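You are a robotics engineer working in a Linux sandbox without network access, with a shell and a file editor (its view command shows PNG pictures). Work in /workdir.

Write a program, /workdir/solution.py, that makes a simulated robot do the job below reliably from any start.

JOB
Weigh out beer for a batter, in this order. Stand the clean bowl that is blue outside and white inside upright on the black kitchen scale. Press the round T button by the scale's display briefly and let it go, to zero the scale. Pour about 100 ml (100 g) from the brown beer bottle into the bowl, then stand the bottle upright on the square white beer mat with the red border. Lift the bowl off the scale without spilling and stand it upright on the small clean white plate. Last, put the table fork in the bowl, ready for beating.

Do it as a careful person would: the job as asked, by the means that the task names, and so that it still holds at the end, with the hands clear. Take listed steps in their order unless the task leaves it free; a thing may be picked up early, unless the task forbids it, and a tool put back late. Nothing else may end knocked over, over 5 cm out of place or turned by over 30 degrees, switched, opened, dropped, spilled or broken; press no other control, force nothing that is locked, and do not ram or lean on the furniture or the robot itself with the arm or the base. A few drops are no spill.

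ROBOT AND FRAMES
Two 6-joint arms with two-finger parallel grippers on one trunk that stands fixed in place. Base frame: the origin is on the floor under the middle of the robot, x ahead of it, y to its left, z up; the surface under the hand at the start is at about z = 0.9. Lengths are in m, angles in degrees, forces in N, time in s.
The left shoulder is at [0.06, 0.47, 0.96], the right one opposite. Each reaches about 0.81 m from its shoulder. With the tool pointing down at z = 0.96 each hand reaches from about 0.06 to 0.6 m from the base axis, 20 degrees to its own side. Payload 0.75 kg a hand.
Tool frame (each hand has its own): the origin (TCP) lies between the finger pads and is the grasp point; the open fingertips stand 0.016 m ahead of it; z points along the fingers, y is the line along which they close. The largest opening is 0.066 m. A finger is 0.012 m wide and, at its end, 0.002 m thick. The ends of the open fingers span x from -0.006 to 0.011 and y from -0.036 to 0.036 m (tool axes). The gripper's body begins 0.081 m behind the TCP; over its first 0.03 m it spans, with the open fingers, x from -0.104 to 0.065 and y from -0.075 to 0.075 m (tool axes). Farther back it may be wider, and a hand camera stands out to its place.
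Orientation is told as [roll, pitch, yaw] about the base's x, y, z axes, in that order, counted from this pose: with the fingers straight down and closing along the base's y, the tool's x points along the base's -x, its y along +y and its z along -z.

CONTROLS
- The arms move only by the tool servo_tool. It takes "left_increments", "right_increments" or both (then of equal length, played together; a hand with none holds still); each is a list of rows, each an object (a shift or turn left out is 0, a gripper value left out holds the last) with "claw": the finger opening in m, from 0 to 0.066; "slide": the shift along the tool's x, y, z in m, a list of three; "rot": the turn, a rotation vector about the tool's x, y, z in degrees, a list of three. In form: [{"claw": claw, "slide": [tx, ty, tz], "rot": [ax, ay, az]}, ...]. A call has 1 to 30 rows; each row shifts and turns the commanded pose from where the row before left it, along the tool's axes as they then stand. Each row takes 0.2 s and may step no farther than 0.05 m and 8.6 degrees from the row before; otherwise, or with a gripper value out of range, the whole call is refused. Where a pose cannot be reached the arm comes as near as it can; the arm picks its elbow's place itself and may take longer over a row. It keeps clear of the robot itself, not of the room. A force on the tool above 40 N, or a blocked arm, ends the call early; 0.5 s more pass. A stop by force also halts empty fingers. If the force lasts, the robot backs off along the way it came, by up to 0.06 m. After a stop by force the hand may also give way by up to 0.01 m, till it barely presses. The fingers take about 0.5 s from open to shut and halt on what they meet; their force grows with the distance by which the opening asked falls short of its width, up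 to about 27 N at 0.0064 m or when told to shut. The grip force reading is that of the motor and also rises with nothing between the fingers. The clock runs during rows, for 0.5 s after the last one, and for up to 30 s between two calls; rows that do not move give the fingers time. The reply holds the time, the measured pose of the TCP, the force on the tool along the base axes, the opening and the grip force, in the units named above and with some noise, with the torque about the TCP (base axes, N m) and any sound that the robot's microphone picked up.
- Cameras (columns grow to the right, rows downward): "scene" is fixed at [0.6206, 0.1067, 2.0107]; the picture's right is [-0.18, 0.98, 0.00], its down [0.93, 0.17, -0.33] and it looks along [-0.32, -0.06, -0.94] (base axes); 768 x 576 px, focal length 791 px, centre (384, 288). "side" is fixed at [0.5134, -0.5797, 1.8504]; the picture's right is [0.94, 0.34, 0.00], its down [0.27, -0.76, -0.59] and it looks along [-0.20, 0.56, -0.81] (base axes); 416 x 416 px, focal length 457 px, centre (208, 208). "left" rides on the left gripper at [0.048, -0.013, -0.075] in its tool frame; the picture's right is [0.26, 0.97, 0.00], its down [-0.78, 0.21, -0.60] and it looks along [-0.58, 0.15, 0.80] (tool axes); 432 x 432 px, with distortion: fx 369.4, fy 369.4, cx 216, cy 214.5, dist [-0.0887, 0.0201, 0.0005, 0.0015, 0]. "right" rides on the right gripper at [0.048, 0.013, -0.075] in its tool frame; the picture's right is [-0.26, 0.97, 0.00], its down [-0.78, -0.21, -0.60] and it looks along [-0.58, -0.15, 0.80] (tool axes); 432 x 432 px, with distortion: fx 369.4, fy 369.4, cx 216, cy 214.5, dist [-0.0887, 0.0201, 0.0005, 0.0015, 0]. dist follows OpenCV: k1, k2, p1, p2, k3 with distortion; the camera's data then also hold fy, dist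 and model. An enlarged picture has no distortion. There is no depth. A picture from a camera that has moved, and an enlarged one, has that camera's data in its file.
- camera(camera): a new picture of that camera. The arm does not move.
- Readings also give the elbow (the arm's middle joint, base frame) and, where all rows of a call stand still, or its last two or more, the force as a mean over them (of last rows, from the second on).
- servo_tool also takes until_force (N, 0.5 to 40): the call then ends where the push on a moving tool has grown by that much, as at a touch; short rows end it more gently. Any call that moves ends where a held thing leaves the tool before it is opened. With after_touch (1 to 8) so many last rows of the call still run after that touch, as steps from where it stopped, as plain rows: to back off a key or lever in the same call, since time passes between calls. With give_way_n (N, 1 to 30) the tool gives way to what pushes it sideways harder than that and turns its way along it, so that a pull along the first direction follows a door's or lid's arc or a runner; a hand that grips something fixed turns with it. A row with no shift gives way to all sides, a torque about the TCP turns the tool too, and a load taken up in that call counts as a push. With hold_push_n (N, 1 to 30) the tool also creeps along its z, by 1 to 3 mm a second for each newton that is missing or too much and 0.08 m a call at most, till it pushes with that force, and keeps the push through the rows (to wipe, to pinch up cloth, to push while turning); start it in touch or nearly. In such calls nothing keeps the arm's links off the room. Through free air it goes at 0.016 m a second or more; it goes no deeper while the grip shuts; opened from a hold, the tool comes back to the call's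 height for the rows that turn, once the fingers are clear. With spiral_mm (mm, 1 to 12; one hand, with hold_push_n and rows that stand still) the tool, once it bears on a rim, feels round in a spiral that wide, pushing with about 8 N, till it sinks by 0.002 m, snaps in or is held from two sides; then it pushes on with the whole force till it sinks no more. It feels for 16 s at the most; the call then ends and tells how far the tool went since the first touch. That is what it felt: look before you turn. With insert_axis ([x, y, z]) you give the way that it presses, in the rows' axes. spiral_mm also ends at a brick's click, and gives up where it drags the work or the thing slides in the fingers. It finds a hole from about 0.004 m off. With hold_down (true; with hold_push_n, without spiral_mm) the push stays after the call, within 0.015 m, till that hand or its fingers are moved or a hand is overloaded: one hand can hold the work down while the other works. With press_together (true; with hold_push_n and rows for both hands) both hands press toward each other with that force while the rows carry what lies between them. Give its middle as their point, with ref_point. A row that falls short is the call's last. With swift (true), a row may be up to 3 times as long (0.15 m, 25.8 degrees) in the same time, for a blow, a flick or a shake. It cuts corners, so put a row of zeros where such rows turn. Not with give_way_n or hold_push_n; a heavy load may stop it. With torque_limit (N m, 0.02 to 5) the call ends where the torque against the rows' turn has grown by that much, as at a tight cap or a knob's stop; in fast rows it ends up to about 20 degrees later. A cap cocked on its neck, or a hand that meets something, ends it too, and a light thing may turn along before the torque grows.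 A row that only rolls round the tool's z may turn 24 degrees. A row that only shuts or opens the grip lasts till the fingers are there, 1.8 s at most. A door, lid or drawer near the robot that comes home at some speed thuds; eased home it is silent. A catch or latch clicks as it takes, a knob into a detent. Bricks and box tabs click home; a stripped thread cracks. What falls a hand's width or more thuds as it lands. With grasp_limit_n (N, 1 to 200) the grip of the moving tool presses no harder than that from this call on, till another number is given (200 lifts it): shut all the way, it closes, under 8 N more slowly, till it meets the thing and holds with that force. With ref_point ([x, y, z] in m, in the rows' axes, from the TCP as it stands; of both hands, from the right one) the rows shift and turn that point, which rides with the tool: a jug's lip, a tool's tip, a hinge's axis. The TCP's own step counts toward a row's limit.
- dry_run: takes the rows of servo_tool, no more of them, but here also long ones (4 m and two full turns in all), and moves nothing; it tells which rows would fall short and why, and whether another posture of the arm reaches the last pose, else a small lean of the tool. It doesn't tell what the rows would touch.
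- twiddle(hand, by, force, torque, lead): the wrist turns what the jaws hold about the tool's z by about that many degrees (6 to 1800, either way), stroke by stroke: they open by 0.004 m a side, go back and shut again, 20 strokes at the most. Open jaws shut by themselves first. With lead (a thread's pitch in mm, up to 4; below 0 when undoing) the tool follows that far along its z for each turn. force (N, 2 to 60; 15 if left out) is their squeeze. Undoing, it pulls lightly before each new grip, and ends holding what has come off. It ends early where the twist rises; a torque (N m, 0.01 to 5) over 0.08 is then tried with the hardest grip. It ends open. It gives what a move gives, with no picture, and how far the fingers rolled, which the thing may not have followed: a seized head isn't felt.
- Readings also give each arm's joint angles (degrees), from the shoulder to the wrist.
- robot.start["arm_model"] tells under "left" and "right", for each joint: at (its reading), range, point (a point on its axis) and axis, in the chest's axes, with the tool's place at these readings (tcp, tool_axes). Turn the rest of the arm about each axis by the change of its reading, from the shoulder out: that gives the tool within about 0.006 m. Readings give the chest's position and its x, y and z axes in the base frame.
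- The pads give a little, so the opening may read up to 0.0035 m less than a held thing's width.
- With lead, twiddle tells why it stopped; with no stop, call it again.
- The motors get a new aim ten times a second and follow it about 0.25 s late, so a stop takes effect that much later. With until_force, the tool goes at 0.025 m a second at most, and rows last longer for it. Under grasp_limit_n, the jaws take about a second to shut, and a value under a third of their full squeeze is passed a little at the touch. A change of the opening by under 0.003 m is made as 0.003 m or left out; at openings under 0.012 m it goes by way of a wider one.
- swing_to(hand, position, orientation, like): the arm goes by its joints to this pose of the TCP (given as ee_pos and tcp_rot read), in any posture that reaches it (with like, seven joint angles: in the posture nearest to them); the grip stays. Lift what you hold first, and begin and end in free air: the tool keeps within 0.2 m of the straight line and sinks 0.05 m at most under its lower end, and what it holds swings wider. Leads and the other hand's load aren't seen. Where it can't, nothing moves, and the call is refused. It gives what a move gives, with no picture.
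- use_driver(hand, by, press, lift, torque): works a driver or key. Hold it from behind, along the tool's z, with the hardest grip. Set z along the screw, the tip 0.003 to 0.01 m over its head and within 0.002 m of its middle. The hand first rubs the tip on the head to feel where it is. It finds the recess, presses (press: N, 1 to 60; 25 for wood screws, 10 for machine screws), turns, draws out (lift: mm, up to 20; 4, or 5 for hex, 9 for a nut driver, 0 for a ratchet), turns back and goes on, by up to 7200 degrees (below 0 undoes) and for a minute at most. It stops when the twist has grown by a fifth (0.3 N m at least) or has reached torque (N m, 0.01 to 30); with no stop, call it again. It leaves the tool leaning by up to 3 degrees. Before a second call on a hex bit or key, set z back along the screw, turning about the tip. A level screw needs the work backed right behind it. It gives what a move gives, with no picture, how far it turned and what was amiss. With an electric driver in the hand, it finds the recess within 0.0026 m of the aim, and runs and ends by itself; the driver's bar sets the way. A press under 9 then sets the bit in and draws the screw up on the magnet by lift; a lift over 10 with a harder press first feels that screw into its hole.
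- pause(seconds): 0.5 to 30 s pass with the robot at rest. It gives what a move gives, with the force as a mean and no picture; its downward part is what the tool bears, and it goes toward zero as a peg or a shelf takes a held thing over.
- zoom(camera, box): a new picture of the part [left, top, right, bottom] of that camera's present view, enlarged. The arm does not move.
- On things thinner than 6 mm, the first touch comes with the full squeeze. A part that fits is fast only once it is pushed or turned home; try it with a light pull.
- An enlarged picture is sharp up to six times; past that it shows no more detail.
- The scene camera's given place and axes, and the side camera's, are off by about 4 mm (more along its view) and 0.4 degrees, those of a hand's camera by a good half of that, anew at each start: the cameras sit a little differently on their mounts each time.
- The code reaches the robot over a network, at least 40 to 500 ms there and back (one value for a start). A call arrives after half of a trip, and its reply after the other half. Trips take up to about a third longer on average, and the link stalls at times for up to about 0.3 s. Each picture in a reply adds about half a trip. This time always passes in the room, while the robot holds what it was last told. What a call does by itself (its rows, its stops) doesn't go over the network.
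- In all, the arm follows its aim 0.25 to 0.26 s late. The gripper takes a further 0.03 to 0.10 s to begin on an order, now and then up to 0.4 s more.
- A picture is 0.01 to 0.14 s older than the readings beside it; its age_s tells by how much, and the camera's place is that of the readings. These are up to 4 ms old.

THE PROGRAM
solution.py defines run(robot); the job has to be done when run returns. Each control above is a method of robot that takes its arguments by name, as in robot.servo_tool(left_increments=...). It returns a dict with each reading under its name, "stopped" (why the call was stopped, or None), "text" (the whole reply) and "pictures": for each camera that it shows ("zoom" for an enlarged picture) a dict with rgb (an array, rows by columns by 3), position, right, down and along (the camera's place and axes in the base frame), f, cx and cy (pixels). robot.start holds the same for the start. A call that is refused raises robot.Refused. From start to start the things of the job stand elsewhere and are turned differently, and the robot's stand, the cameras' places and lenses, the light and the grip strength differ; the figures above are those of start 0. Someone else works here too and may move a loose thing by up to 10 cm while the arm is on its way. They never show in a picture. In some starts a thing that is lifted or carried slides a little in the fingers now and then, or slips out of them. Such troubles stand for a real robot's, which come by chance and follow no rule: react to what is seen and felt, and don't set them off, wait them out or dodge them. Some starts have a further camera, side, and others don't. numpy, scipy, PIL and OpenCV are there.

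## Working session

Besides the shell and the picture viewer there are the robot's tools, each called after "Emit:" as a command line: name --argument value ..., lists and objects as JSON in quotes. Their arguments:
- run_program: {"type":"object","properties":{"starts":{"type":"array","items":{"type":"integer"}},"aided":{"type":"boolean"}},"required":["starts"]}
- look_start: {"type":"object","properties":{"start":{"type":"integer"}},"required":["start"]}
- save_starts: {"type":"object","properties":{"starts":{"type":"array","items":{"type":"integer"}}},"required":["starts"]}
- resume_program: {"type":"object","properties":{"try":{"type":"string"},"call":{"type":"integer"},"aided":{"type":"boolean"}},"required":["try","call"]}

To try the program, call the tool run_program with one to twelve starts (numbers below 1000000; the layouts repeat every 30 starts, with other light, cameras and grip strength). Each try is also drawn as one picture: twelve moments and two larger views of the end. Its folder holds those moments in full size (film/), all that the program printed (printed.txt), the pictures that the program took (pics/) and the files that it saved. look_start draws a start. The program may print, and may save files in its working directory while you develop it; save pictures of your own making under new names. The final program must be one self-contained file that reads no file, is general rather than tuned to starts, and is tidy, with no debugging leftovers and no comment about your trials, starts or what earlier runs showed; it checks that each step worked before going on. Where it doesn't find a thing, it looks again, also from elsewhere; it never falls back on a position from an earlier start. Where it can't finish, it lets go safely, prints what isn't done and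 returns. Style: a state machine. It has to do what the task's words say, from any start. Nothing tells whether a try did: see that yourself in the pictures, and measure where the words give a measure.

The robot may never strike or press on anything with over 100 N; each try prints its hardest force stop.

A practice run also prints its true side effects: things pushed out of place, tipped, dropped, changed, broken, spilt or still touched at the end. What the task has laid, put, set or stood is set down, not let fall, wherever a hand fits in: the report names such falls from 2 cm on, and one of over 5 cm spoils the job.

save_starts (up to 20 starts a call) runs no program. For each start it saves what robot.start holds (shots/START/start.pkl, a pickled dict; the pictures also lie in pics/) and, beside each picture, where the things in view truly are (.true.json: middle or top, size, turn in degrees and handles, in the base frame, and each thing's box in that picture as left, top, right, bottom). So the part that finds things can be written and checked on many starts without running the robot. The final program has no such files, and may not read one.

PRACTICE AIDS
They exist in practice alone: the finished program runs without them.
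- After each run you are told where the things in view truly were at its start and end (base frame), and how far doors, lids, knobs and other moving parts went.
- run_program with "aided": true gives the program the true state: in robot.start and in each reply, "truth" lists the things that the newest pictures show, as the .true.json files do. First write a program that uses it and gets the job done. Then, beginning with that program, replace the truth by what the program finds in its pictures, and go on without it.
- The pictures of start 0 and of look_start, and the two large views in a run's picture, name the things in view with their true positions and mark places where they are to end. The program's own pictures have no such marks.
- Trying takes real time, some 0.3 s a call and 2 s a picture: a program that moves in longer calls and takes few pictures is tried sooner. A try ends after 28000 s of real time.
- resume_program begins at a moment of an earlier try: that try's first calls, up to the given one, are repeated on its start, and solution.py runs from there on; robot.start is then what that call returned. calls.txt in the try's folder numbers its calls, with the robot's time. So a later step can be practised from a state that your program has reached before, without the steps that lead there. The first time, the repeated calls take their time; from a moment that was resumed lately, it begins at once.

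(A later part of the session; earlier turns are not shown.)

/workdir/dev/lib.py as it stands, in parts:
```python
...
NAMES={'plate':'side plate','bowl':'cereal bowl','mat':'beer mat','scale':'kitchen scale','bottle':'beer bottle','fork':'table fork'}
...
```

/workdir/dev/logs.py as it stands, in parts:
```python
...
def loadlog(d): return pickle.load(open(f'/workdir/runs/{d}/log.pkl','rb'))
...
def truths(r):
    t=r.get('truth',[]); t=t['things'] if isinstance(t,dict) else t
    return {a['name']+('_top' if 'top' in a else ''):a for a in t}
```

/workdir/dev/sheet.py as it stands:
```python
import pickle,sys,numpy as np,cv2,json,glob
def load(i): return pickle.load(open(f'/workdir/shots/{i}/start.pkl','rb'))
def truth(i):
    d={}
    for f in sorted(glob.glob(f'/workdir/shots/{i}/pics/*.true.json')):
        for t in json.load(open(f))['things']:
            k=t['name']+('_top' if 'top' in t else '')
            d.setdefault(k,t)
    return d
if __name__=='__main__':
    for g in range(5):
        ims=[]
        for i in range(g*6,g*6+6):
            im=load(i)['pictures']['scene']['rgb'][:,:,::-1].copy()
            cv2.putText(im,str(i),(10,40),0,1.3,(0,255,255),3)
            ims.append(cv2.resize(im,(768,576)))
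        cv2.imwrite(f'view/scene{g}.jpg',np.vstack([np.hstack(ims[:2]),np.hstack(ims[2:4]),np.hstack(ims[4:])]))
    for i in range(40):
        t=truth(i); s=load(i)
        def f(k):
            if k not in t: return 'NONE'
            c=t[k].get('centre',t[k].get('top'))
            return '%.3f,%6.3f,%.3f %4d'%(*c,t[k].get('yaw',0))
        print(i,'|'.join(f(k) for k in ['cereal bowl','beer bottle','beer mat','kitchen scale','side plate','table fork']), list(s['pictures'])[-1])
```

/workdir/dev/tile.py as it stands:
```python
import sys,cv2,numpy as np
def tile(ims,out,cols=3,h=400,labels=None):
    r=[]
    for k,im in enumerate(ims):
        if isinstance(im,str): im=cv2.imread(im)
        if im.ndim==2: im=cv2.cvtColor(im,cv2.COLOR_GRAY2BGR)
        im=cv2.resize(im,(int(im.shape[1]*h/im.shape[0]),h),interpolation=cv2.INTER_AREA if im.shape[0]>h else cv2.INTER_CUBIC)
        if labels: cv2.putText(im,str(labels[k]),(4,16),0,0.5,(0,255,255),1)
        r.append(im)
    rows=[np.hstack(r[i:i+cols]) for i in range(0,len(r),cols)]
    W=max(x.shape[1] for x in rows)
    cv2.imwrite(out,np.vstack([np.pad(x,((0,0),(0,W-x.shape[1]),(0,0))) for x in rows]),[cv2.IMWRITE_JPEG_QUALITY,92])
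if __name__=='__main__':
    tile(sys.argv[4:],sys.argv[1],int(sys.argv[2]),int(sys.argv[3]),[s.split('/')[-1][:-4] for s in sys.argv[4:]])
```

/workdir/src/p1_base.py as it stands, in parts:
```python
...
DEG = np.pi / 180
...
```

```bash
cd /workdir/dev; export OMP_NUM_THREADS=1 OPENBLAS_NUM_THREADS=1; cat t46.py; cat show.py; cat logs.py; cat t40.py; python3 t46.py 015_start42 0 376 bowl,plate,fork 2>&1 | head -5
```

```text
from lib import *
L=loadlog(sys.argv[1]); a,b=int(sys.argv[2]),int(sys.argv[3]); names=sys.argv[4].split(',')
for i,e in list(enumerate(L))[a:b]:
    x=e['extra']; T=truths(e['r']); s=e['state']
    o=[]
    for n in names:
        t=T.get(NAMES[n]); est=x and x['things'].get(n)
        o.append(f"{n} T{np.round(t['centre'],3) if t else ''} {t['tilt'] if t else ''} E{np.round(est[1],3) if est else ''}")
    print(i,f"{s['time_s']:.1f}",e['tag'][:12],'/'.join(x['stack'][-6:-3]) if x else '',*o,e['r'].get('heard',''))
"""show.py RUN i,j,k cols height : pictures of these log entries with the outlines as estimated after them"""
from lib import *
CL=dict(plate=Plate,bowl=Bowl,mat=Mat,scale=Scale,bottle=Bottle,fork=Fork)
def restore(L,i,after=True):
    link,w=setup(L[0]['r']); x=L[i+after]['extra']; link.readings={**link.readings,**L[i]['state']}
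    w.mean,w.cov,w.blocks=x['mean'].copy(),x['cov'].astype(float),dict(x['blocks'])
    for n,(R,p,h) in x['things'].items():
        t=CL[n](); w.things.append(t)
        if h: t.holder=w.arms[h]; t.grip_pose=x['grips'][n]
    for h,a in w.arms.items(): a.aim,a.trim=x['aim'][h],x['trim'][h]; a.target=x['target'][h] if 'target' in x else a.aim-a.trim
    return link,w
def thing(w,n): return next(t for t in w.things if t.name==n)
if __name__=='__main__':
    L=loadlog(sys.argv[1]); ims=[]; idx=eval('list('+sys.argv[2]+')') if ',' in sys.argv[2] or 'range' in sys.argv[2] else [int(sys.argv[2])]
    idx=[i for i in idx if L[i]['r'].get('pictures')]
    for i in idx:
        link,w=restore(L,i); v=View(L[i]['kw']['camera'],pic(L[i]),w.arms); v.pose=w.camera_pose(v)
        ims.append(draw(w,v,2,[t for t in w.things if t.has_edges]) if len(sys.argv)<6 else pic(L[i])['rgb'][:,:,::-1].copy())
    tile(ims,'view/a.jpg',int(sys.argv[3]),int(sys.argv[4]),[f"{i} {L[i]['tag']}" for i in idx])
import pickle,numpy as np,glob
def loadlog(d): return pickle.load(open(f'/workdir/runs/{d}/log.pkl','rb'))
def pic(e): return list(e['r']['pictures'].values())[0]
def find(L,tag): return [e for e in L if e['tag'].strip()==tag]
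def truths(r):
    t=r.get('truth',[]); t=t['things'] if isinstance(t,dict) else t
    return {a['name']+('_top' if 'top' in a else ''):a for a in t}
import sys,pickle,numpy as np
np.set_printoptions(precision=3,suppress=True,linewidth=220)
L=pickle.load(open(f'/workdir/runs/{sys.argv[1]}/log.pkl','rb')); h=sys.argv[2]; a,b=int(sys.argv[3]),int(sys.argv[4])
for i,e in list(enumerate(L))[a:b]:
    s=e['state']; kw=e['kw']
    if 'left_ee_pos' not in e['r'] : continue
    if e['tag'].startswith('servo') and h+'_increments' not in kw: continue
    print(i,f"{s['time_s']:.1f}",'/'.join(e['extra']['stack'][-6:-3]) if e['extra'] else '',len(kw.get(h+'_increments',[])),np.array(s[h+'_ee_pos']),'q',np.round(s[h+'_joint angles']).astype(int)[[0,1,3,4,5,6]],'F',np.array(s[h+'_contact_force']),'w',s[h+'_width'],(e['r'].get('stopped') or '')[:18],e['r'].get('heard',''))
0 0.0 start   bowl T[0.29  0.056 0.934] 0 E plate T[ 0.42 -0.34  0.91] 0 E fork T[ 0.272 -0.366  0.907] 0 E 
1 2.2 swing_to sur run bowl T[0.29  0.056 0.934] 0 E plate T[ 0.42 -0.34  0.91] 0 E fork T[ 0.272 -0.366  0.907] 0 E 
2 5.4 swing_to sur run bowl T[0.29  0.056 0.934] 0 E plate T  E fork T[ 0.272 -0.366  0.907] 0 E 
3 5.4 camera scene run bowl T[0.29  0.056 0.934] 0 E plate T  E fork T[ 0.272 -0.366  0.907] 0 E 
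4 5.4 zoom scene s run/survey bowl T[0.29  0.056 0.934] 0 E plate T  E[ 0.424 -0.343  0.9  ] fork T[ 0.272 -0.366  0.907] 0 E 
```

View /workdir/runs/015_start42/film.png

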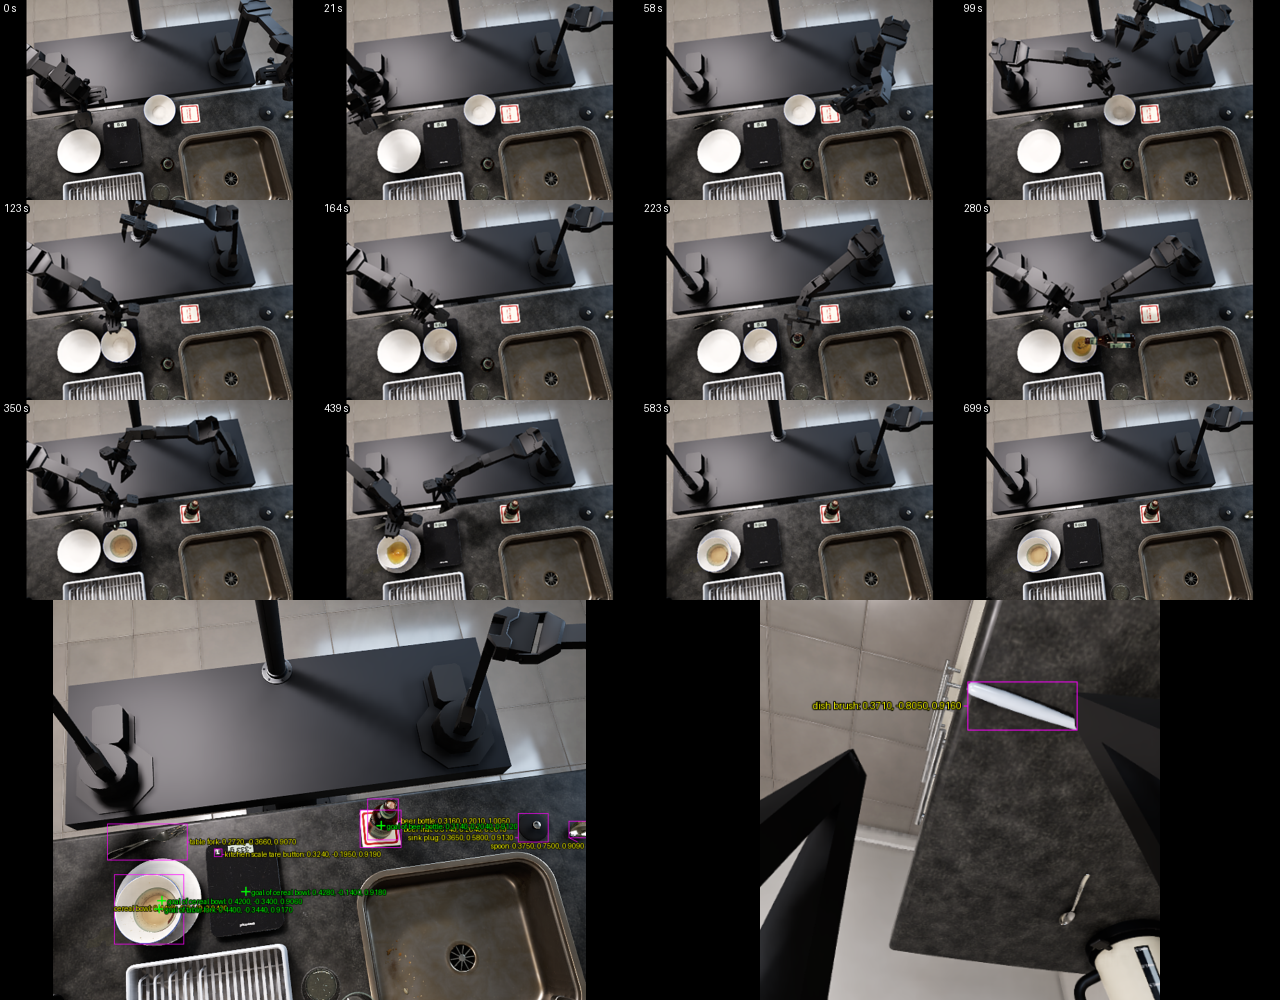

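```bash
cd /workdir/dev; export OMP_NUM_THREADS=1 OPENBLAS_NUM_THREADS=1; cat > t50.py <<'EOF'
"""joint-offset estimates and pose errors through a run"""
from lib import *
L=loadlog(sys.argv[1]); a,b=int(sys.argv[2]),int(sys.argv[3]); names=sys.argv[4].split(',')
for i,e in list(enumerate(L))[a:b]:
    if not e['r'].get('pictures') or i+1>=len(L): continue
    x=L[i+1]['extra']; T=truths(e['r']); s=e['state']; o=[]
    if not x: continue
    for n in names:
        t=T.get(NAMES[n]); est=x['things'].get(n)
        o.append(f"{n[:3]} {np.round((est[1][:2]-t['centre'][:2])*1000).astype(int) if t and est else '--'}")
    print(i,f"{s['time_s']:.0f}",e['tag'][:13],'/'.join(e['extra']['stack'][-5:-3]) if e['extra'] else '',*o,*[f"{h[0]}{np.round(x['mean'][x['blocks'][h+' joints']]/DEG,1)}" for h in sys.argv[5:]])
EOF
python3 t50.py 015_start42 0 330 bowl,plate,scale,fork right
```

```text
0 0 start   bow -- pla -- sca -- for -- r[0. 0. 0. 0. 0. 0.]
3 5 camera scene  run bow -- pla -- sca -- for -- r[0. 0. 0. 0. 0. 0.]
4 5 zoom scene su run/survey bow -- pla -- sca -- for -- r[0. 0. 0. 0. 0. 0.]
5 5 zoom scene su run/survey bow -- pla -- sca -- for -- r[0. 0. 0. 0. 0. 0.]
6 5 zoom scene su run/survey bow [ 8 -3] pla -- sca -- for -- r[0. 0. 0. 0. 0. 0.]
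7 5 zoom scene su run/survey bow [ 8 -2] pla -- sca -- for -- r[0. 0. 0. 0. 0. 0.]
8 5 zoom scene su run/survey bow [ 7 -2] pla -- sca -- for -- r[0. 0. 0. 0. 0. 0.]
10 21 camera right  run bow [ 6 -2] pla [ 4 -3] sca [ 6 -3] for -- r[ 0.   0.4 -0.2 -0.1 -0.6 -0.7]
12 26 camera right  run bow [ 5 -2] pla [ 3 -3] sca [ 4 -2] for -- r[-0.5  0.2 -0.3  0.3 -0.2 -2.8]
14 34 camera right  run bow [ 5 -2] pla [ 3 -3] sca [ 4 -3] for -- r[-0.8  0.2 -0.3  0.6 -0.3 -3.1]
18 51 camera left c run bow [ 4 -3] pla -- sca [ 4 -3] for -- r[-0.9  0.2 -0.2  0.6 -0.2 -3.3]
20 58 camera left c run bow [ 4 -3] pla -- sca [ 4 -3] for -- r[-0.9  0.2 -0.2  0.7 -0.2 -3.3]
23 68 camera left c run bow [ 4 -3] pla -- sca [ 3 -4] for -- r[-1.   0.2 -0.2  0.6 -0.1 -3.4]
24 68 zoom scene bo <genexpr>/spots bow [ 4 -3] pla -- sca [ 3 -4] for -- r[-0.9  0.2 -0.2  0.6 -0.1 -3.4]
25 68 zoom scene bo <genexpr>/spots bow [ 4 -3] pla -- sca [ 3 -4] for -- r[-1.   0.2 -0.2  0.7 -0.1 -3.4]
32 102 camera right  <lambda>/spots bow [ 5 -2] pla [ 2 -3] sca [ 4 -3] for -- r[-0.8  0.3 -0.2  0.6 -0.3 -3.3]
34 104 camera right  <lambda>/spots bow [ 6 -2] pla [ 2 -3] sca [ 4 -3] for -- r[-0.8  0.2 -0.1  0.6 -0.3 -3.3]
42 116 zoom scene bo has_slid/measure_held bow [ 5 -4] pla [ 2 -3] sca [ 4 -3] for -- r[-0.9  0.2 -0.2  0.6 -0.2 -3.3]
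43 116 zoom side bow has_slid/measure_held bow [ 4 -3] pla [ 2 -3] sca [ 3 -3] for -- r[-0.8  0.2 -0.2  0.6 -0.2 -3.3]
44 116 camera right  has_slid/measure_held bow [ 5 -3] pla [ 2 -3] sca [ 3 -3] for -- r[-0.8  0.2 -0.2  0.6 -0.2 -3.2]
46 123 camera left b <genexpr>/spots bow [ 1 -3] pla [ 2 -3] sca [ 4 -4] for -- r[-0.9  0.2 -0.2  0.6 -0.2 -3.3]
47 123 zoom scene bo stand/measure_held bow [ 1 -3] pla [ 2 -3] sca [ 4 -3] for -- r[-0.9  0.2 -0.2  0.6 -0.2 -3.3]
48 123 zoom side bow stand/measure_held bow [ 2 -2] pla [ 2 -3] sca [ 4 -3] for -- r[-0.8  0.2 -0.2  0.6 -0.2 -3.3]
49 123 camera right  stand/measure_held bow [ 2 -2] pla [ 2 -3] sca [ 4 -3] for -- r[-0.9  0.2 -0.2  0.7 -0.2 -3.3]
58 145 zoom scene bo <genexpr>/spots bow [ 3 -3] pla -- sca -- for -- r[-0.9  0.2 -0.2  0.7 -0.2 -3.3]
59 145 zoom scene bo <genexpr>/spots bow [ 3 -3] pla -- sca -- for -- r[-0.9  0.2 -0.2  0.7 -0.2 -3.3]
63 164 zoom right ze zero_scale/read_scale bow [ 3 -3] pla [ 2 -3] sca [ 4 -3] for -- r[-0.9  0.2 -0.1  0.7 -0.2 -3.3]
65 168 zoom scene ze <genexpr>/spots bow [ 3 -3] pla [ 3 -3] sca [ 4 -3] for -- r[-0.9  0.2 -0.2  0.7 -0.2 -3.3]
73 182 zoom right ze zero_scale/read_scale bow [ 3 -3] pla [ 2 -3] sca [ 4 -3] for -- r[-0.9  0.2 -0.1  0.7 -0.3 -3.3]
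75 189 zoom scene po <genexpr>/spots bow [ 3 -3] pla -- sca -- for -- r[-0.9  0.2 -0.1  0.7 -0.3 -3.3]
76 189 zoom scene po <genexpr>/spots bow [ 3 -3] pla -- sca -- for -- r[-0.9  0.2 -0.1  0.7 -0.3 -3.3]
79 201 camera left p <lambda>/spots bow [ 2 -3] pla [ 2 -3] sca [ 3 -3] for -- r[-0.9  0.2 -0.1  0.7 -0.3 -3.3]
81 204 camera left p <lambda>/spots bow [ 2 -3] pla -- sca [ 3 -2] for -- r[-0.8  0.1 -0.1  0.7 -0.3 -3.4]
83 206 camera left p <lambda>/spots bow [ 2 -3] pla -- sca [ 3 -2] for -- r[-0.8  0.1 -0.1  0.7 -0.3 -3.4]
92 219 zoom scene po has_slid/measure_held bow [ 2 -3] pla -- sca [ 3 -2] for -- r[-0.8  0.1 -0.1  0.7 -0.3 -3.4]
93 219 zoom side pou has_slid/measure_held bow [ 2 -3] pla -- sca [ 3 -2] for -- r[-0.8  0.1 -0.1  0.7 -0.3 -3.4]
94 219 camera left p has_slid/measure_held bow [ 2 -3] pla -- sca [ 3 -3] for -- r[-0.8  0.2 -0.1  0.7 -0.3 -3.4]
97 230 zoom right po pour/read_scale bow [ 2 -3] pla [ 2 -3] sca [ 3 -3] for -- r[-0.8  0.1 -0.1  0.7 -0.3 -3.4]
98 230 zoom scene po <genexpr>/spots bow [ 2 -3] pla [ 2 -3] sca [ 3 -3] for -- r[-0.9  0.1 -0.1  0.7 -0.3 -3.4]
99 230 zoom scene po has_slid/measure_held bow [ 3 -3] pla [ 3 -3] sca [ 4 -3] for -- r[-0.9  0.2 -0.1  0.7 -0.3 -3.4]
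100 230 camera left p has_slid/measure_held bow [ 3 -3] pla [ 3 -3] sca [ 4 -3] for -- r[-0.9  0.2 -0.1  0.7 -0.3 -3.4]
103 239 zoom right po dose/read bow [ 3 -3] pla [ 3 -3] sca [ 4 -3] for -- r[-0.9  0.2 -0.1  0.7 -0.3 -3.4]
105 241 zoom right po dose/read bow [ 3 -3] pla [ 3 -3] sca [ 4 -3] for -- r[-0.9  0.2 -0.1  0.7 -0.3 -3.4]
107 242 zoom right po dose/read bow [ 3 -3] pla [ 3 -3] sca [ 4 -3] for -- r[-0.9  0.2 -0.1  0.7 -0.3 -3.4]
108 242 zoom scene po <genexpr>/spots bow [ 3 -3] pla [ 3 -3] sca [ 4 -3] for -- r[-0.9  0.2 -0.1  0.7 -0.3 -3.4]
110 245 zoom right po dose/read bow [ 3 -3] pla [ 3 -3] sca [ 4 -3] for -- r[-0.9  0.2 -0.1  0.7 -0.3 -3.4]
112 247 zoom right po dose/read bow [ 3 -3] pla [ 3 -3] sca [ 4 -3] for -- r[-0.9  0.2 -0.1  0.7 -0.3 -3.4]
114 249 zoom right po dose/read bow [ 3 -3] pla [ 3 -3] sca [ 4 -3] for -- r[-0.9  0.2 -0.1  0.7 -0.3 -3.4]
116 250 zoom right po dose/read bow [ 3 -3] pla [ 3 -3] sca [ 4 -3] for -- r[-0.9  0.2 -0.1  0.7 -0.3 -3.4]
117 250 zoom scene po <genexpr>/spots bow [ 3 -3] pla [ 3 -3] sca [ 4 -3] for -- r[-0.9  0.2 -0.1  0.7 -0.3 -3.4]
119 253 zoom right po dose/read bow [ 3 -3] pla [ 3 -3] sca [ 4 -3] for -- r[-0.9  0.2 -0.1  0.7 -0.3 -3.4]
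121 255 zoom right po dose/read bow [ 3 -3] pla [ 3 -3] sca [ 4 -3] for -- r[-0.9  0.2 -0.1  0.7 -0.3 -3.4]
123 257 zoom right po dose/read bow [ 3 -3] pla [ 3 -3] sca [ 4 -3] for -- r[-0.9  0.2 -0.1  0.7 -0.3 -3.4]
125 258 zoom right po dose/read bow [ 3 -3] pla [ 3 -3] sca [ 4 -3] for -- r[-0.9  0.2 -0.1  0.7 -0.3 -3.4]
126 258 zoom scene po <genexpr>/spots bow [ 3 -3] pla [ 3 -3] sca [ 4 -3] for -- r[-0.9  0.2 -0.1  0.7 -0.3 -3.4]
128 261 zoom right po dose/read bow [ 3 -3] pla [ 3 -3] sca [ 4 -3] for -- r[-0.9  0.2 -0.1  0.7 -0.3 -3.4]
130 263 zoom right po dose/read bow [ 3 -3] pla [ 3 -3] sca [ 4 -3] for -- r[-0.9  0.2 -0.1  0.7 -0.3 -3.4]
132 265 zoom right po dose/read bow [ 3 -3] pla [ 3 -3] sca [ 4 -3] for -- r[-0.9  0.2 -0.1  0.7 -0.3 -3.4]
134 266 zoom right po dose/read bow [ 3 -3] pla [ 3 -3] sca [ 4 -3] for -- r[-0.9  0.2 -0.1  0.7 -0.3 -3.4]
135 266 zoom scene po <genexpr>/spots bow [ 3 -3] pla [ 3 -3] sca [ 4 -3] for -- r[-0.9  0.2 -0.1  0.7 -0.3 -3.4]
137 269 zoom right po dose/read bow [ 3 -3] pla [ 3 -3] sca [ 4 -3] for -- r[-0.9  0.2 -0.1  0.7 -0.3 -3.4]
139 271 zoom right po dose/read bow [ 3 -3] pla [ 3 -3] sca [ 4 -3] for -- r[-0.9  0.2 -0.1  0.7 -0.3 -3.4]
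141 273 zoom right po dose/read bow [ 3 -3] pla [ 3 -3] sca [ 4 -3] for -- r[-0.9  0.2 -0.1  0.7 -0.3 -3.4]
143 275 zoom right po dose/read bow [ 3 -3] pla [ 3 -3] sca [ 4 -3] for -- r[-0.9  0.2 -0.1  0.7 -0.3 -3.4]
145 277 zoom right po dose/read bow [ 3 -3] pla [ 3 -3] sca [ 4 -3] for -- r[-0.9  0.2 -0.1  0.7 -0.3 -3.4]
147 278 zoom right po dose/read bow [ 3 -3] pla [ 3 -3] sca [ 4 -3] for -- r[-0.9  0.2 -0.1  0.7 -0.3 -3.4]
149 280 zoom right po dose/read bow [ 3 -3] pla [ 3 -3] sca [ 4 -3] for -- r[-0.9  0.2 -0.1  0.7 -0.3 -3.4]
151 282 zoom right po dose/read bow [ 3 -3] pla [ 3 -3] sca [ 4 -3] for -- r[-0.9  0.2 -0.1  0.7 -0.3 -3.4]
153 284 zoom right po dose/read bow [ 3 -3] pla [ 3 -3] sca [ 4 -3] for -- r[-0.9  0.2 -0.1  0.7 -0.3 -3.4]
155 286 zoom right po dose/read bow [ 3 -3] pla [ 3 -3] sca [ 4 -3] for -- r[-0.9  0.2 -0.1  0.7 -0.3 -3.4]
158 290 zoom right po dose/read bow [ 3 -3] pla [ 3 -3] sca [ 4 -3] for -- r[-0.9  0.2 -0.1  0.7 -0.3 -3.4]
160 297 zoom scene bo <genexpr>/spots bow [ 3 -3] pla [ 3 -3] sca [ 4 -3] for -- r[-0.9  0.2 -0.1  0.7 -0.3 -3.4]
162 302 zoom scene bo bottle_to_mat/measure_held bow [ 3 -3] pla [ 3 -3] sca [ 4 -3] for -- r[-0.9  0.2 -0.1  0.7 -0.3 -3.4]
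163 302 camera left b bottle_to_mat/measure_held bow [ 3 -3] pla [ 3 -3] sca [ 4 -3] for -- r[-0.9  0.2 -0.1  0.7 -0.3 -3.4]
165 307 camera right  <genexpr>/spots bow [ 3 -3] pla -- sca [ 4 -3] for -- r[-0.9  0.1 -0.   0.7 -0.3 -3.4]
166 307 zoom scene bo stand/measure_held bow [ 3 -3] pla -- sca [ 4 -3] for -- r[-0.9  0.1 -0.   0.7 -0.3 -3.4]
167 307 zoom side bot stand/measure_held bow [ 3 -3] pla -- sca [ 4 -3] for -- r[-0.9  0.1 -0.   0.7 -0.3 -3.4]
168 307 camera right  stand/measure_held bow [ 3 -3] pla -- sca [ 4 -3] for -- r[-0.9  0.1  0.   0.7 -0.4 -3.5]
169 307 camera left b stand/measure_held bow [ 3 -3] pla -- sca [ 4 -3] for -- r[-0.9  0.1  0.   0.7 -0.4 -3.5]
175 319 camera left b bottle_to_mat/spots bow [ 3 -3] pla -- sca [ 4 -3] for -- r[-0.9  0.1  0.   0.7 -0.4 -3.5]
178 331 zoom scene bo <genexpr>/spots bow [ 3 -3] pla -- sca [ 4 -3] for -- r[-0.9  0.1  0.   0.7 -0.4 -3.5]
179 331 zoom scene bo <genexpr>/spots bow [ 3 -3] pla -- sca [ 4 -3] for -- r[-0.9  0.1  0.1  0.7 -0.4 -3.5]
180 331 zoom scene bo <genexpr>/spots bow [ 3 -3] pla -- sca [ 4 -3] for -- r[-0.9  0.1  0.1  0.7 -0.4 -3.5]
181 331 zoom scene bo <genexpr>/spots bow [ 3 -3] pla -- sca [ 4 -3] for -- r[-0.9  0.1  0.1  0.7 -0.4 -3.5]
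186 351 camera right  <lambda>/spots bow [ 4 -2] pla [ 3 -3] sca [ 4 -3] for -- r[-0.9  0.1  0.1  0.7 -0.5 -3.4]
188 353 camera right  <lambda>/spots bow [ 4 -2] pla [ 3 -3] sca [ 4 -3] for -- r[-0.9  0.1  0.1  0.7 -0.5 -3.4]
193 361 zoom scene bo has_slid/measure_held bow [ 1 -4] pla [ 3 -3] sca [ 4 -3] for -- r[-0.9  0.1  0.1  0.7 -0.5 -3.4]
194 361 zoom side bow has_slid/measure_held bow [ 2 -3] pla [ 3 -3] sca [ 4 -3] for -- r[-0.9  0.1  0.1  0.7 -0.5 -3.4]
195 361 camera right  has_slid/measure_held bow [ 2 -3] pla [ 3 -3] sca [ 4 -3] for -- r[-0.9  0.1  0.1  0.7 -0.5 -3.4]
198 368 camera left b <genexpr>/spots bow [-7 -4] pla [ 2 -3] sca [ 4 -3] for -- r[-0.9  0.1  0.1  0.7 -0.5 -3.4]
199 368 zoom scene bo stand/measure_held bow [-7 -4] pla [ 2 -3] sca [ 4 -3] for -- r[-0.9  0.1  0.1  0.7 -0.5 -3.4]
200 368 zoom side bow stand/measure_held bow [-7 -4] pla [ 2 -3] sca [ 4 -3] for -- r[-0.9  0.1  0.1  0.7 -0.5 -3.4]
201 368 camera left b stand/measure_held bow [-7 -4] pla [ 2 -3] sca [ 4 -3] for -- r[-0.9  0.1  0.1  0.7 -0.5 -3.4]
202 368 camera right  stand/measure_held bow [-7 -4] pla [ 2 -3] sca [ 4 -3] for -- r[-0.9  0.1  0.1  0.7 -0.5 -3.4]
208 386 zoom scene bo <genexpr>/spots bow [ 1 -4] pla [ 2 -3] sca [ 3 -3] for -- r[-0.8  0.   0.2  0.7 -0.5 -3.3]
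209 386 zoom scene bo <genexpr>/spots bow [ 1 -4] pla [ 2 -4] sca [ 3 -3] for -- r[-0.8  0.   0.2  0.7 -0.5 -3.3]
210 386 zoom scene bo <genexpr>/spots bow [ 1 -4] pla [ 2 -4] sca [ 3 -3] for -- r[-0.8  0.   0.2  0.7 -0.5 -3.3]
211 386 zoom scene bo <genexpr>/spots bow [ 1 -4] pla [ 2 -4] sca [ 3 -3] for -- r[-0.8  0.   0.2  0.7 -0.5 -3.3]
217 419 camera right  <lambda>/spots bow [ 2 -4] pla [ 2 -3] sca [ 3 -3] for -- r[-0.8  0.   0.2  0.7 -0.5 -3.3]
220 422 camera right  <lambda>/spots bow [ 2 -3] pla [ 2 -3] sca [ 3 -3] for -- r[-0.8  0.   0.2  0.7 -0.5 -3.3]
228 434 zoom scene bo has_slid/measure_held bow [ 1 -4] pla [ 2 -3] sca [ 3 -3] for -- r[-0.8  0.   0.2  0.7 -0.4 -3.3]
229 434 zoom side bow has_slid/measure_held bow [ 0 -3] pla [ 2 -3] sca [ 3 -3] for -- r[-0.8  0.1  0.1  0.7 -0.4 -3.3]
230 434 camera right  has_slid/measure_held bow [ 0 -4] pla [ 2 -3] sca [ 3 -3] for -- r[-0.8  0.1  0.1  0.7 -0.4 -3.3]
232 439 zoom scene bo <genexpr>/spots bow [3 0] pla [ 2 -3] sca [ 3 -3] for -- r[-0.8  0.1  0.1  0.7 -0.4 -3.3]
240 457 zoom scene bo <genexpr>/spots bow [ 1 -4] pla [ 2 -3] sca [ 3 -3] for -- r[-0.8  0.   0.2  0.7 -0.4 -3.3]
241 457 zoom scene bo <genexpr>/spots bow [ 1 -4] pla [ 2 -3] sca [ 3 -3] for -- r[-0.8  0.   0.2  0.7 -0.4 -3.3]
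244 470 zoom scene fo find_fork/<genexpr> bow [ 1 -4] pla -- sca -- for -- r[-0.8  0.   0.2  0.7 -0.4 -3.3]
245 470 zoom scene fo scan_for_fork/spots_fork bow [ 1 -4] pla -- sca -- for [ 2 -1] r[-0.8  0.   0.2  0.7 -0.4 -3.3]
249 482 camera right  <lambda>/spots_fork bow [ 1 -4] pla [ 2 -3] sca [ 3 -3] for [ 0 -3] r[-0.8  0.   0.2  0.7 -0.4 -3.3]
251 485 camera right  <lambda>/spots_fork bow [ 1 -4] pla [ 2 -3] sca [ 3 -3] for [ 0 -3] r[-0.8  0.   0.2  0.7 -0.4 -3.3]
255 491 zoom scene fo <genexpr>/spots bow [ 1 -4] pla [ 2 -3] sca [ 3 -3] for [ 0 -3] r[-0.8  0.   0.2  0.7 -0.4 -3.3]
256 491 zoom scene fo <genexpr>/spots bow [ 1 -4] pla [ 2 -3] sca [ 3 -3] for [ 0 -3] r[-0.8  0.   0.2  0.7 -0.4 -3.3]
257 491 zoom scene fo <genexpr>/spots bow [ 1 -4] pla [ 2 -3] sca [ 3 -3] for [ 0 -3] r[-0.8  0.   0.2  0.7 -0.4 -3.3]
258 491 zoom scene fo <genexpr>/spots bow [ 1 -4] pla [ 2 -3] sca [ 3 -3] for [ 0 -3] r[-0.8  0.   0.2  0.7 -0.4 -3.3]
259 491 zoom scene fo <genexpr>/spots bow [ 1 -4] pla [ 2 -3] sca [ 3 -3] for [ 0 -3] r[-0.8  0.   0.2  0.7 -0.4 -3.3]
262 505 zoom scene fo <genexpr>/spots bow [ 1 -4] pla -- sca -- for [ 0 -3] r[-0.8  0.   0.2  0.7 -0.4 -3.3]
263 505 zoom scene fo <genexpr>/spots bow [ 1 -4] pla -- sca -- for [ 0 -3] r[-0.8  0.   0.2  0.7 -0.4 -3.3]
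264 505 zoom scene fo <genexpr>/spots bow [ 1 -4] pla -- sca -- for [ 0 -3] r[-0.8  0.   0.2  0.7 -0.4 -3.3]
265 505 zoom scene fo <genexpr>/spots bow [ 1 -4] pla -- sca -- for [ 0 -3] r[-0.8  0.   0.2  0.7 -0.4 -3.3]
266 505 zoom scene fo <genexpr>/spots bow [ 1 -4] pla -- sca -- for [ 0 -3] r[-0.8  0.   0.2  0.7 -0.4 -3.3]
267 505 zoom scene fo find_fork/<genexpr> bow [ 1 -4] pla -- sca -- for [ 0 -3] r[-0.8  0.   0.2  0.7 -0.4 -3.3]
268 505 zoom scene fo scan_for_fork/spots_fork bow [ 1 -4] pla -- sca -- for [ 2 -1] r[-0.8  0.   0.2  0.7 -0.4 -3.3]
272 522 camera right  <lambda>/spots_fork bow [ 1 -4] pla [ 2 -3] sca [ 3 -3] for [ 0 -3] r[-0.8  0.   0.2  0.7 -0.4 -3.3]
275 526 camera right  <lambda>/spots_fork bow [ 1 -4] pla [ 2 -3] sca [ 3 -3] for [ 0 -3] r[-0.8  0.   0.2  0.7 -0.4 -3.3]
279 532 zoom scene fo <genexpr>/spots bow [ 1 -4] pla [ 2 -3] sca [ 3 -3] for [ 0 -3] r[-0.8  0.   0.2  0.7 -0.4 -3.3]
280 532 zoom scene fo <genexpr>/spots bow [ 1 -4] pla [ 2 -3] sca [ 3 -3] for [ 0 -3] r[-0.8  0.   0.2  0.7 -0.4 -3.3]
281 532 zoom scene fo <genexpr>/spots bow [ 1 -4] pla [ 2 -3] sca [ 3 -3] for [ 0 -3] r[-0.8  0.   0.2  0.7 -0.4 -3.3]
282 532 zoom scene fo <genexpr>/spots bow [ 1 -4] pla [ 2 -3] sca [ 3 -3] for [ 0 -3] r[-0.8  0.   0.2  0.7 -0.4 -3.3]
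283 532 zoom scene fo <genexpr>/spots bow [ 1 -4] pla [ 2 -3] sca [ 3 -3] for [ 0 -3] r[-0.8  0.   0.2  0.7 -0.4 -3.3]
286 546 zoom scene fo <genexpr>/spots bow [ 1 -4] pla -- sca -- for [ 0 -3] r[-0.8  0.   0.2  0.7 -0.4 -3.3]
287 546 zoom scene fo <genexpr>/spots bow [ 1 -4] pla -- sca -- for [ 0 -3] r[-0.8  0.   0.2  0.7 -0.4 -3.3]
288 546 zoom scene fo <genexpr>/spots bow [ 1 -4] pla -- sca -- for [ 0 -3] r[-0.8  0.   0.2  0.7 -0.4 -3.3]
289 546 zoom scene fo <genexpr>/spots bow [ 1 -4] pla -- sca -- for [ 0 -3] r[-0.8  0.   0.2  0.7 -0.4 -3.3]
290 546 zoom scene fo <genexpr>/spots bow [ 1 -4] pla -- sca -- for [ 0 -3] r[-0.8  0.   0.2  0.7 -0.4 -3.3]
291 546 zoom scene fo find_fork/<genexpr> bow [ 1 -4] pla -- sca -- for [ 0 -3] r[-0.8  0.   0.2  0.7 -0.4 -3.3]
292 546 zoom scene fo scan_for_fork/spots_fork bow [ 1 -4] pla -- sca -- for [ 1 -3] r[-0.8  0.   0.2  0.7 -0.4 -3.3]
296 562 camera right  <lambda>/spots_fork bow [ 1 -4] pla [ 2 -3] sca [ 3 -3] for [ 0 -3] r[-0.8  0.   0.2  0.7 -0.4 -3.3]
298 565 camera right  <lambda>/spots_fork bow [ 1 -4] pla [ 2 -3] sca [ 3 -3] for [ 0 -3] r[-0.8  0.   0.2  0.7 -0.4 -3.3]
302 571 zoom scene fo <genexpr>/spots bow [ 1 -4] pla [ 2 -3] sca [ 3 -3] for [ 0 -3] r[-0.8  0.   0.2  0.7 -0.4 -3.3]
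303 571 zoom scene fo <genexpr>/spots bow [ 1 -4] pla [ 2 -3] sca [ 3 -3] for [ 0 -3] r[-0.8  0.   0.2  0.7 -0.4 -3.3]
304 571 zoom scene fo <genexpr>/spots bow [ 1 -4] pla [ 2 -3] sca [ 3 -3] for [ 0 -3] r[-0.8  0.   0.2  0.7 -0.4 -3.3]
305 571 zoom scene fo <genexpr>/spots bow [ 1 -4] pla [ 2 -3] sca [ 3 -3] for [ 0 -3] r[-0.8  0.   0.2  0.7 -0.4 -3.3]
306 571 zoom scene fo <genexpr>/spots bow [ 1 -4] pla [ 2 -3] sca [ 3 -3] for [ 0 -3] r[-0.8  0.   0.2  0.7 -0.4 -3.3]
309 585 zoom scene fo <genexpr>/spots bow [ 1 -4] pla -- sca -- for [ 0 -3] r[-0.8  0.   0.2  0.7 -0.4 -3.3]
310 585 zoom scene fo <genexpr>/spots bow [ 1 -4] pla -- sca -- for [ 0 -3] r[-0.8  0.   0.2  0.7 -0.4 -3.3]
311 585 zoom scene fo <genexpr>/spots bow [ 1 -4] pla -- sca -- for [ 0 -3] r[-0.8  0.   0.2  0.7 -0.4 -3.3]
312 585 zoom scene fo <genexpr>/spots bow [ 1 -4] pla -- sca -- for [ 0 -3] r[-0.8  0.   0.2  0.7 -0.4 -3.3]
313 585 zoom scene fo <genexpr>/spots bow [ 1 -4] pla -- sca -- for [ 0 -3] r[-0.8  0.   0.2  0.7 -0.4 -3.3]
314 585 zoom scene fo find_fork/<genexpr> bow [ 1 -4] pla -- sca -- for [ 0 -3] r[-0.8  0.   0.2  0.7 -0.4 -3.3]
315 585 zoom scene fo scan_for_fork/spots_fork bow [ 1 -4] pla -- sca -- for [ 2 -1] r[-0.8  0.   0.2  0.7 -0.4 -3.3]
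318 600 camera right  <lambda>/spots_fork bow [ 1 -4] pla [ 2 -3] sca [ 3 -3] for [ 2 -1] r[-0.8  0.   0.2  0.7 -0.4 -3.3]
322 606 zoom scene fo <genexpr>/spots bow [ 1 -4] pla [ 2 -3] sca [ 3 -3] for [ 2 -1] r[-0.8  0.   0.2  0.7 -0.4 -3.3]
323 606 zoom scene fo <genexpr>/spots bow [ 1 -4] pla [ 2 -3] sca [ 3 -3] for [ 2 -1] r[-0.8  0.   0.2  0.7 -0.4 -3.3]
324 606 zoom scene fo <genexpr>/spots bow [ 1 -4] pla [ 2 -3] sca [ 3 -3] for [ 2 -1] r[-0.8  0.   0.2  0.7 -0.4 -3.3]
325 606 zoom scene fo <genexpr>/spots bow [ 1 -4] pla [ 2 -3] sca [ 3 -3] for [ 2 -1] r[-0.8  0.   0.2  0.7 -0.4 -3.3]
326 606 zoom scene fo <genexpr>/spots bow [ 1 -4] pla [ 2 -3] sca [ 3 -3] for [ 2 -1] r[-0.8  0.   0.2  0.7 -0.4 -3.3]
329 620 zoom scene fo <genexpr>/spots bow [ 1 -4] pla -- sca -- for [ 2 -1] r[-0.8  0.   0.2  0.7 -0.4 -3.3]
```

```bash
cd /workdir/dev; export OMP_NUM_THREADS=1 OPENBLAS_NUM_THREADS=1; python3 show.py 015_start42 '[245,249,251,275,298,318]' 3 432 raw; python3 t40.py 015_start42 right 186 242; python3 t46.py 015_start42 186 242 bowl | grep -v "^.*servo_tool.*E \$" | cut -c1-150; ls /workdir/view/a.jpg /workdir/dev/view/a.jpg
```

```text
187 353.2 take/go/move 2 [ 0.349 -0.139  1.005] q [ 59   7  96 -24  65 -22] F [0.7 2.3 6.8] w 0.0658  
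189 356.3 take/go/move 6 [ 0.367 -0.139  0.969] q [ 56  11  98 -25  59 -21] F [-0.1  3.1  6.7] w 0.0418  
190 357.6 bowl_to_plate/carry_bowl/take 1 [ 0.367 -0.14   0.965] q [ 56  11  98 -25  59 -21] F [0.3 2.8 5.7] w 0.0092  
191 359.4 lift/shift/move 4 [ 0.366 -0.141  1.001] q [ 56   9  93 -23  66 -24] F [  1.    1.2 -14.5] w 0.0092  
192 360.9 take/lift/settle 3 [ 0.366 -0.139  1.011] q [ 56   8  93 -23  66 -24] F [  3.5   5.3 -10.5] w 0.0092  
196 366.5 carry_bowl/stand/travel 11 [ 0.363 -0.307  1.001] q [ 42  -8 115 -26  66  -6] F [6.8 8.4 1. ] w 0.018  
197 368.1 carry_bowl/stand/settle 3 [ 0.363 -0.307  0.991] q [ 42  -7 115 -26  66  -6] F [-0.6 -0.1  2.9] w 0.0046  
203 374.8 stand/set_down/move 9 [ 0.364 -0.305  0.977] q [ 42  -6 116 -27  64  -4] F [-0.3  3.5 12.8] w 0.003  
204 376.1 carry_bowl/stand/set_down 2 [ 0.364 -0.305  0.977] q [ 42  -6 116 -27  64  -5] F [-0.4  4.1  0.1] w 0.003  
205 377.6 stand/set_down/let_go 2 [ 0.365 -0.306  0.977] q [ 42  -6 116 -27  64  -5] F [ 1.   3.7 -0.8] w 0.042  
206 379.5 back_off/shift/move 5 [ 0.343 -0.294  1.03 ] q [ 46  -9 110 -26  75  -5] F [  2.5   0.1 -10.1] w 0.042  
207 386.4 carry_bowl/park/travel 27 [ 0.201 -0.716  1.202] q [-60  -8  71  -1 117   3] F [ -3.1   7.5 -10.1] w 0.066  
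214 408.1 bowl_to_plate/carry_bowl/travel 29 [ 0.359 -0.299  1.02 ] q [ 46  -3 106 -30  80 -16] F [2.6 1.2 7.8] w 0.066  
218 420.9 take/go/move 2 [ 0.37  -0.308  0.995] q [ 44  -2 110 -31  75 -16] F [0.1 2.6 7.6] w 0.066  
219 422.3 carry_bowl/take/settle 2 [ 0.371 -0.308  0.99 ] q [ 44  -1 110 -31  74 -16] F [-1.3  1.5  6.2] w 0.066  
221 424.6 carry_bowl/take/settle 2 [ 0.37 -0.31  0.99] q [ 44  -1 110 -31  74 -16] F [ 2.7  0.8 -6.1] w 0.066  
222 425.9 carry_bowl/take/settle 2 [ 0.37  -0.308  0.99 ] q [ 44  -1 110 -31  74 -16] F [ 4.6  3.2 -5. ] w 0.066  
223 428.1 take/go/move 6 [ 0.384 -0.32   0.959] q [ 41   1 114 -32  67 -15] F [0.  1.2 7.5] w 0.042  
224 429.4 carry_bowl/take/settle 2 [ 0.384 -0.323  0.956] q [ 41   1 114 -33  66 -15] F [0.9 2.4 5.8] w 0.042  
225 430.8 bowl_to_plate/carry_bowl/take 1 [ 0.384 -0.323  0.954] q [ 40   2 114 -33  67 -15] F [-2.7 -1.6  2.6] w 0.0102  
226 432.5 lift/shift/move 4 [ 0.383 -0.325  0.992] q [ 40  -1 110 -31  74 -20] F [  0.1   1.3 -14.3] w 0.01  
227 433.8 take/lift/settle 2 [ 0.383 -0.323  0.997] q [ 41  -2 109 -31  74 -19] F [  1.7  -0.1 -13.3] w 0.01  
231 438.6 carry_bowl/stand/travel 6 [ 0.354 -0.333  0.993] q [ 42 -10 119 -32  68 -22] F [ 5.5  5.4 -0.1] w 0.0168  
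233 440.9 stand/set_down/move 3 [ 0.354 -0.333  0.976] q [ 42  -9 122 -32  64 -21] F [1.7 0.5 4.3] w 0.0052  
234 442.3 stand/set_down/settle 2 [ 0.356 -0.333  0.972] q [ 42  -8 122 -33  64 -21] F [-5.3 -3.   3. ] w 0.0043  
235 445.0 stand/set_down/move 9 [ 0.359 -0.332  0.956] q [ 42  -6 124 -35  61 -17] F [-4.4  2.3 19.4] w 0.006  
236 446.4 carry_bowl/stand/set_down 2 [ 0.36  -0.333  0.957] q [ 42  -7 124 -35  61 -18] F [2.7 4.6 1.6] w 0.0058  
237 447.9 stand/set_down/let_go 2 [ 0.36  -0.333  0.958] q [ 42  -7 124 -35  60 -18] F [ 0.   1.5 -0.8] w 0.042  
238 450.1 back_off/shift/move 6 [ 0.335 -0.317  1.007] q [ 48 -11 118 -32  72 -19] F [  1.5  -0.3 -10.4] w 0.0416  
239 457.4 carry_bowl/park/travel 30 [ 0.202 -0.717  1.204] q [-60  -8  70  -1 118   3] F [ -6.1  11.8 -16.6] w 0.0656  
186 351.0 camera right take/<lambda>/spots bowl T[ 0.43  -0.14   0.952] 0 E[ 0.433 -0.143  0.918] 
187 353.2 servo_tool b take/go/move bowl T[ 0.43  -0.14   0.952] 0 E[ 0.434 -0.142  0.918] 
188 353.2 camera right take/<lambda>/spots bowl T[ 0.43  -0.14   0.952] 0 E[ 0.434 -0.142  0.918] 
189 356.3 servo_tool b take/go/move bowl T[ 0.43  -0.14   0.952] 0 E[ 0.434 -0.142  0.918] 
190 357.6 servo_tool b bowl_to_plate/carry_bowl/take bowl T[ 0.435 -0.14   0.953] 1 E[ 0.434 -0.142  0.918] 
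191 359.4 servo_tool b lift/shift/move bowl T[ 0.434 -0.141  0.988] 1 E[ 0.435 -0.142  0.918] 
192 360.9 servo_tool b take/lift/settle bowl T[ 0.434 -0.139  0.998] 1 E[ 0.433 -0.143  0.953] 
193 360.9 zoom scene b lift/has_slid/measure_held bowl T[ 0.434 -0.139  0.999] 1 E[ 0.433 -0.142  0.964] 
194 360.9 zoom side bo lift/has_slid/measure_held bowl T[ 0.434 -0.139  0.999] 1 E[ 0.435 -0.143  0.963] 
195 360.9 camera right lift/has_slid/measure_held bowl T[ 0.434 -0.139  0.999] 1 E[ 0.436 -0.142  0.966] 
196 366.5 servo_tool b carry_bowl/stand/travel bowl T[ 0.425 -0.327  0.951] 23 E[ 0.436 -0.142  0.966] 
197 368.1 servo_tool b carry_bowl/stand/settle bowl T[ 0.428 -0.339  0.947] 13 E[ 0.424 -0.342  0.956] 
198 368.1 camera left  confirm/<genexpr>/spots bowl T[ 0.429 -0.339  0.947] 13 E[ 0.422 -0.344  0.945] 
199 368.1 zoom scene b carry_bowl/stand/measure_held bowl T[ 0.429 -0.339  0.947] 12 E[ 0.422 -0.343  0.914] 
200 368.1 zoom side bo carry_bowl/stand/measure_held bowl T[ 0.429 -0.339  0.947] 12 E[ 0.422 -0.343  0.914] 
201 368.1 camera left  carry_bowl/stand/measure_held bowl T[ 0.429 -0.339  0.947] 12 E[ 0.422 -0.343  0.914] 
202 368.1 camera right carry_bowl/stand/measure_held bowl T[ 0.429 -0.339  0.947] 12 E[ 0.422 -0.343  0.914] 
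203 374.8 servo_tool b stand/set_down/move bowl T[ 0.433 -0.341  0.947] 13 E[ 0.422 -0.343  0.914] 
204 376.1 servo_tool b carry_bowl/stand/set_down bowl T[ 0.433 -0.341  0.947] 13 E[ 0.423 -0.342  0.9  ] 
205 377.6 servo_tool b stand/set_down/let_go bowl T[ 0.444 -0.338  0.94 ] 0 E[ 0.423 -0.341  0.9  ] 
206 379.5 servo_tool b back_off/shift/move bowl T[ 0.444 -0.338  0.94 ] 0 E[ 0.423 -0.342  0.906] 
207 386.4 servo_tool b carry_bowl/park/travel bowl T[ 0.444 -0.338  0.94 ] 0 E[ 0.423 -0.342  0.906] 
208 386.4 zoom scene b confirm/<genexpr>/spots bowl T[ 0.444 -0.338  0.94 ] 0 E[ 0.423 -0.342  0.906] 
209 386.4 zoom scene b confirm/<genexpr>/spots bowl T[ 0.444 -0.338  0.94 ] 0 E[ 0.445 -0.342  0.906] 
210 386.4 zoom scene b confirm/<genexpr>/spots bowl T[ 0.444 -0.338  0.94 ] 0 E[ 0.445 -0.342  0.906] 
211 386.4 zoom scene b confirm/<genexpr>/spots bowl T[ 0.444 -0.338  0.94 ] 0 E[ 0.445 -0.342  0.906] 
212 397.6 servo_tool b carry_bowl/park/travel bowl T[ 0.444 -0.338  0.94 ] 0 E[ 0.445 -0.342  0.906] 
213 400.9 servo_tool b carry_bowl/park/travel bowl T[ 0.444 -0.338  0.94 ] 0 E[ 0.445 -0.342  0.906] 
214 408.1 servo_tool b bowl_to_plate/carry_bowl/travel bowl T[ 0.444 -0.338  0.94 ] 0 E[ 0.445 -0.342  0.906] 
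215 415.4 servo_tool b stand_by/watch/travel bowl T[ 0.444 -0.338  0.94 ] 0 E[ 0.445 -0.342  0.906] 
216 418.8 servo_tool b stand_by/watch/travel bowl T[ 0.444 -0.338  0.94 ] 0 E[ 0.445 -0.342  0.906] 
217 418.8 camera right take/<lambda>/spots bowl T[ 0.444 -0.338  0.94 ] 0 E[ 0.445 -0.342  0.906] 
218 420.9 servo_tool b take/go/move bowl T[ 0.444 -0.338  0.94 ] 0 E[ 0.446 -0.342  0.906] 
219 422.3 servo_tool b carry_bowl/take/settle bowl T[ 0.444 -0.338  0.94 ] 0 E[ 0.446 -0.342  0.906] 
220 422.3 camera right take/<lambda>/spots bowl T[ 0.444 -0.338  0.94 ] 0 E[ 0.446 -0.342  0.906] 
221 424.6 servo_tool b carry_bowl/take/settle bowl T[ 0.444 -0.338  0.94 ] 0 E[ 0.446 -0.341  0.906] 
222 425.9 servo_tool b carry_bowl/take/settle bowl T[ 0.444 -0.338  0.94 ] 0 E[ 0.446 -0.341  0.906] 
223 428.1 servo_tool b take/go/move bowl T[ 0.444 -0.338  0.94 ] 0 E[ 0.446 -0.341  0.906] 
224 429.4 servo_tool b carry_bowl/take/settle bowl T[ 0.444 -0.338  0.94 ] 0 E[ 0.446 -0.341  0.906] 
225 430.8 servo_tool b bowl_to_plate/carry_bowl/take bowl T[ 0.449 -0.339  0.941] 1 E[ 0.446 -0.341  0.906] 
226 432.5 servo_tool b lift/shift/move bowl T[ 0.448 -0.34   0.977] 3 E[ 0.447 -0.342  0.906] 
227 433.8 servo_tool b take/lift/settle bowl T[ 0.447 -0.339  0.982] 1 E[ 0.445 -0.343  0.942] 
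228 433.8 zoom scene b lift/has_slid/measure_held bowl T[ 0.447 -0.339  0.983] 1 E[ 0.446 -0.341  0.948] 
229 433.8 zoom side bo lift/has_slid/measure_held bowl T[ 0.448 -0.339  0.983] 1 E[ 0.448 -0.343  0.948] 
230 433.8 camera right lift/has_slid/measure_held bowl T[ 0.448 -0.338  0.984] 1 E[ 0.448 -0.342  0.949] 
231 438.6 servo_tool b carry_bowl/stand/travel bowl T[ 0.419 -0.342  0.948] 15 E[ 0.448 -0.342  0.949] 
232 438.6 zoom scene b confirm/<genexpr>/spots bowl T[ 0.419 -0.342  0.948] 15 E[ 0.422 -0.342  0.947] 
233 440.9 servo_tool b stand/set_down/move bowl T[ 0.425 -0.345  0.941] 2 E[ 0.422 -0.342  0.947] 
234 442.3 servo_tool b stand/set_down/settle bowl T[ 0.428 -0.344  0.942] 4 E[ 0.422 -0.341  0.93 ] 
235 445.0 servo_tool b stand/set_down/move bowl T[ 0.433 -0.343  0.95 ] 21 E[ 0.423 -0.342  0.925] 
236 446.4 servo_tool b carry_bowl/stand/set_down bowl T[ 0.434 -0.343  0.95 ] 20 E[ 0.427 -0.342  0.911] 
237 447.9 servo_tool b stand/set_down/let_go bowl T[ 0.447 -0.345  0.941] 2 E[ 0.428 -0.342  0.913] 
238 450.1 servo_tool b back_off/shift/move bowl T[ 0.44  -0.344  0.94 ] 0 E[ 0.427 -0.342  0.906] 
239 457.4 servo_tool b carry_bowl/park/travel bowl T[ 0.44  -0.344  0.94 ] 0 E[ 0.427 -0.342  0.906] 
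240 457.4 zoom scene b confirm/<genexpr>/spots bowl T[ 0.44  -0.344  0.94 ] 0 E[ 0.427 -0.342  0.906] 
241 457.4 zoom scene b confirm/<genexpr>/spots bowl T[ 0.44  -0.344  0.94 ] 0 E[ 0.441 -0.348  0.906] 
/workdir/view/a.jpgls: cannot access '/workdir/dev/view/a.jpg': No such file or directory
```

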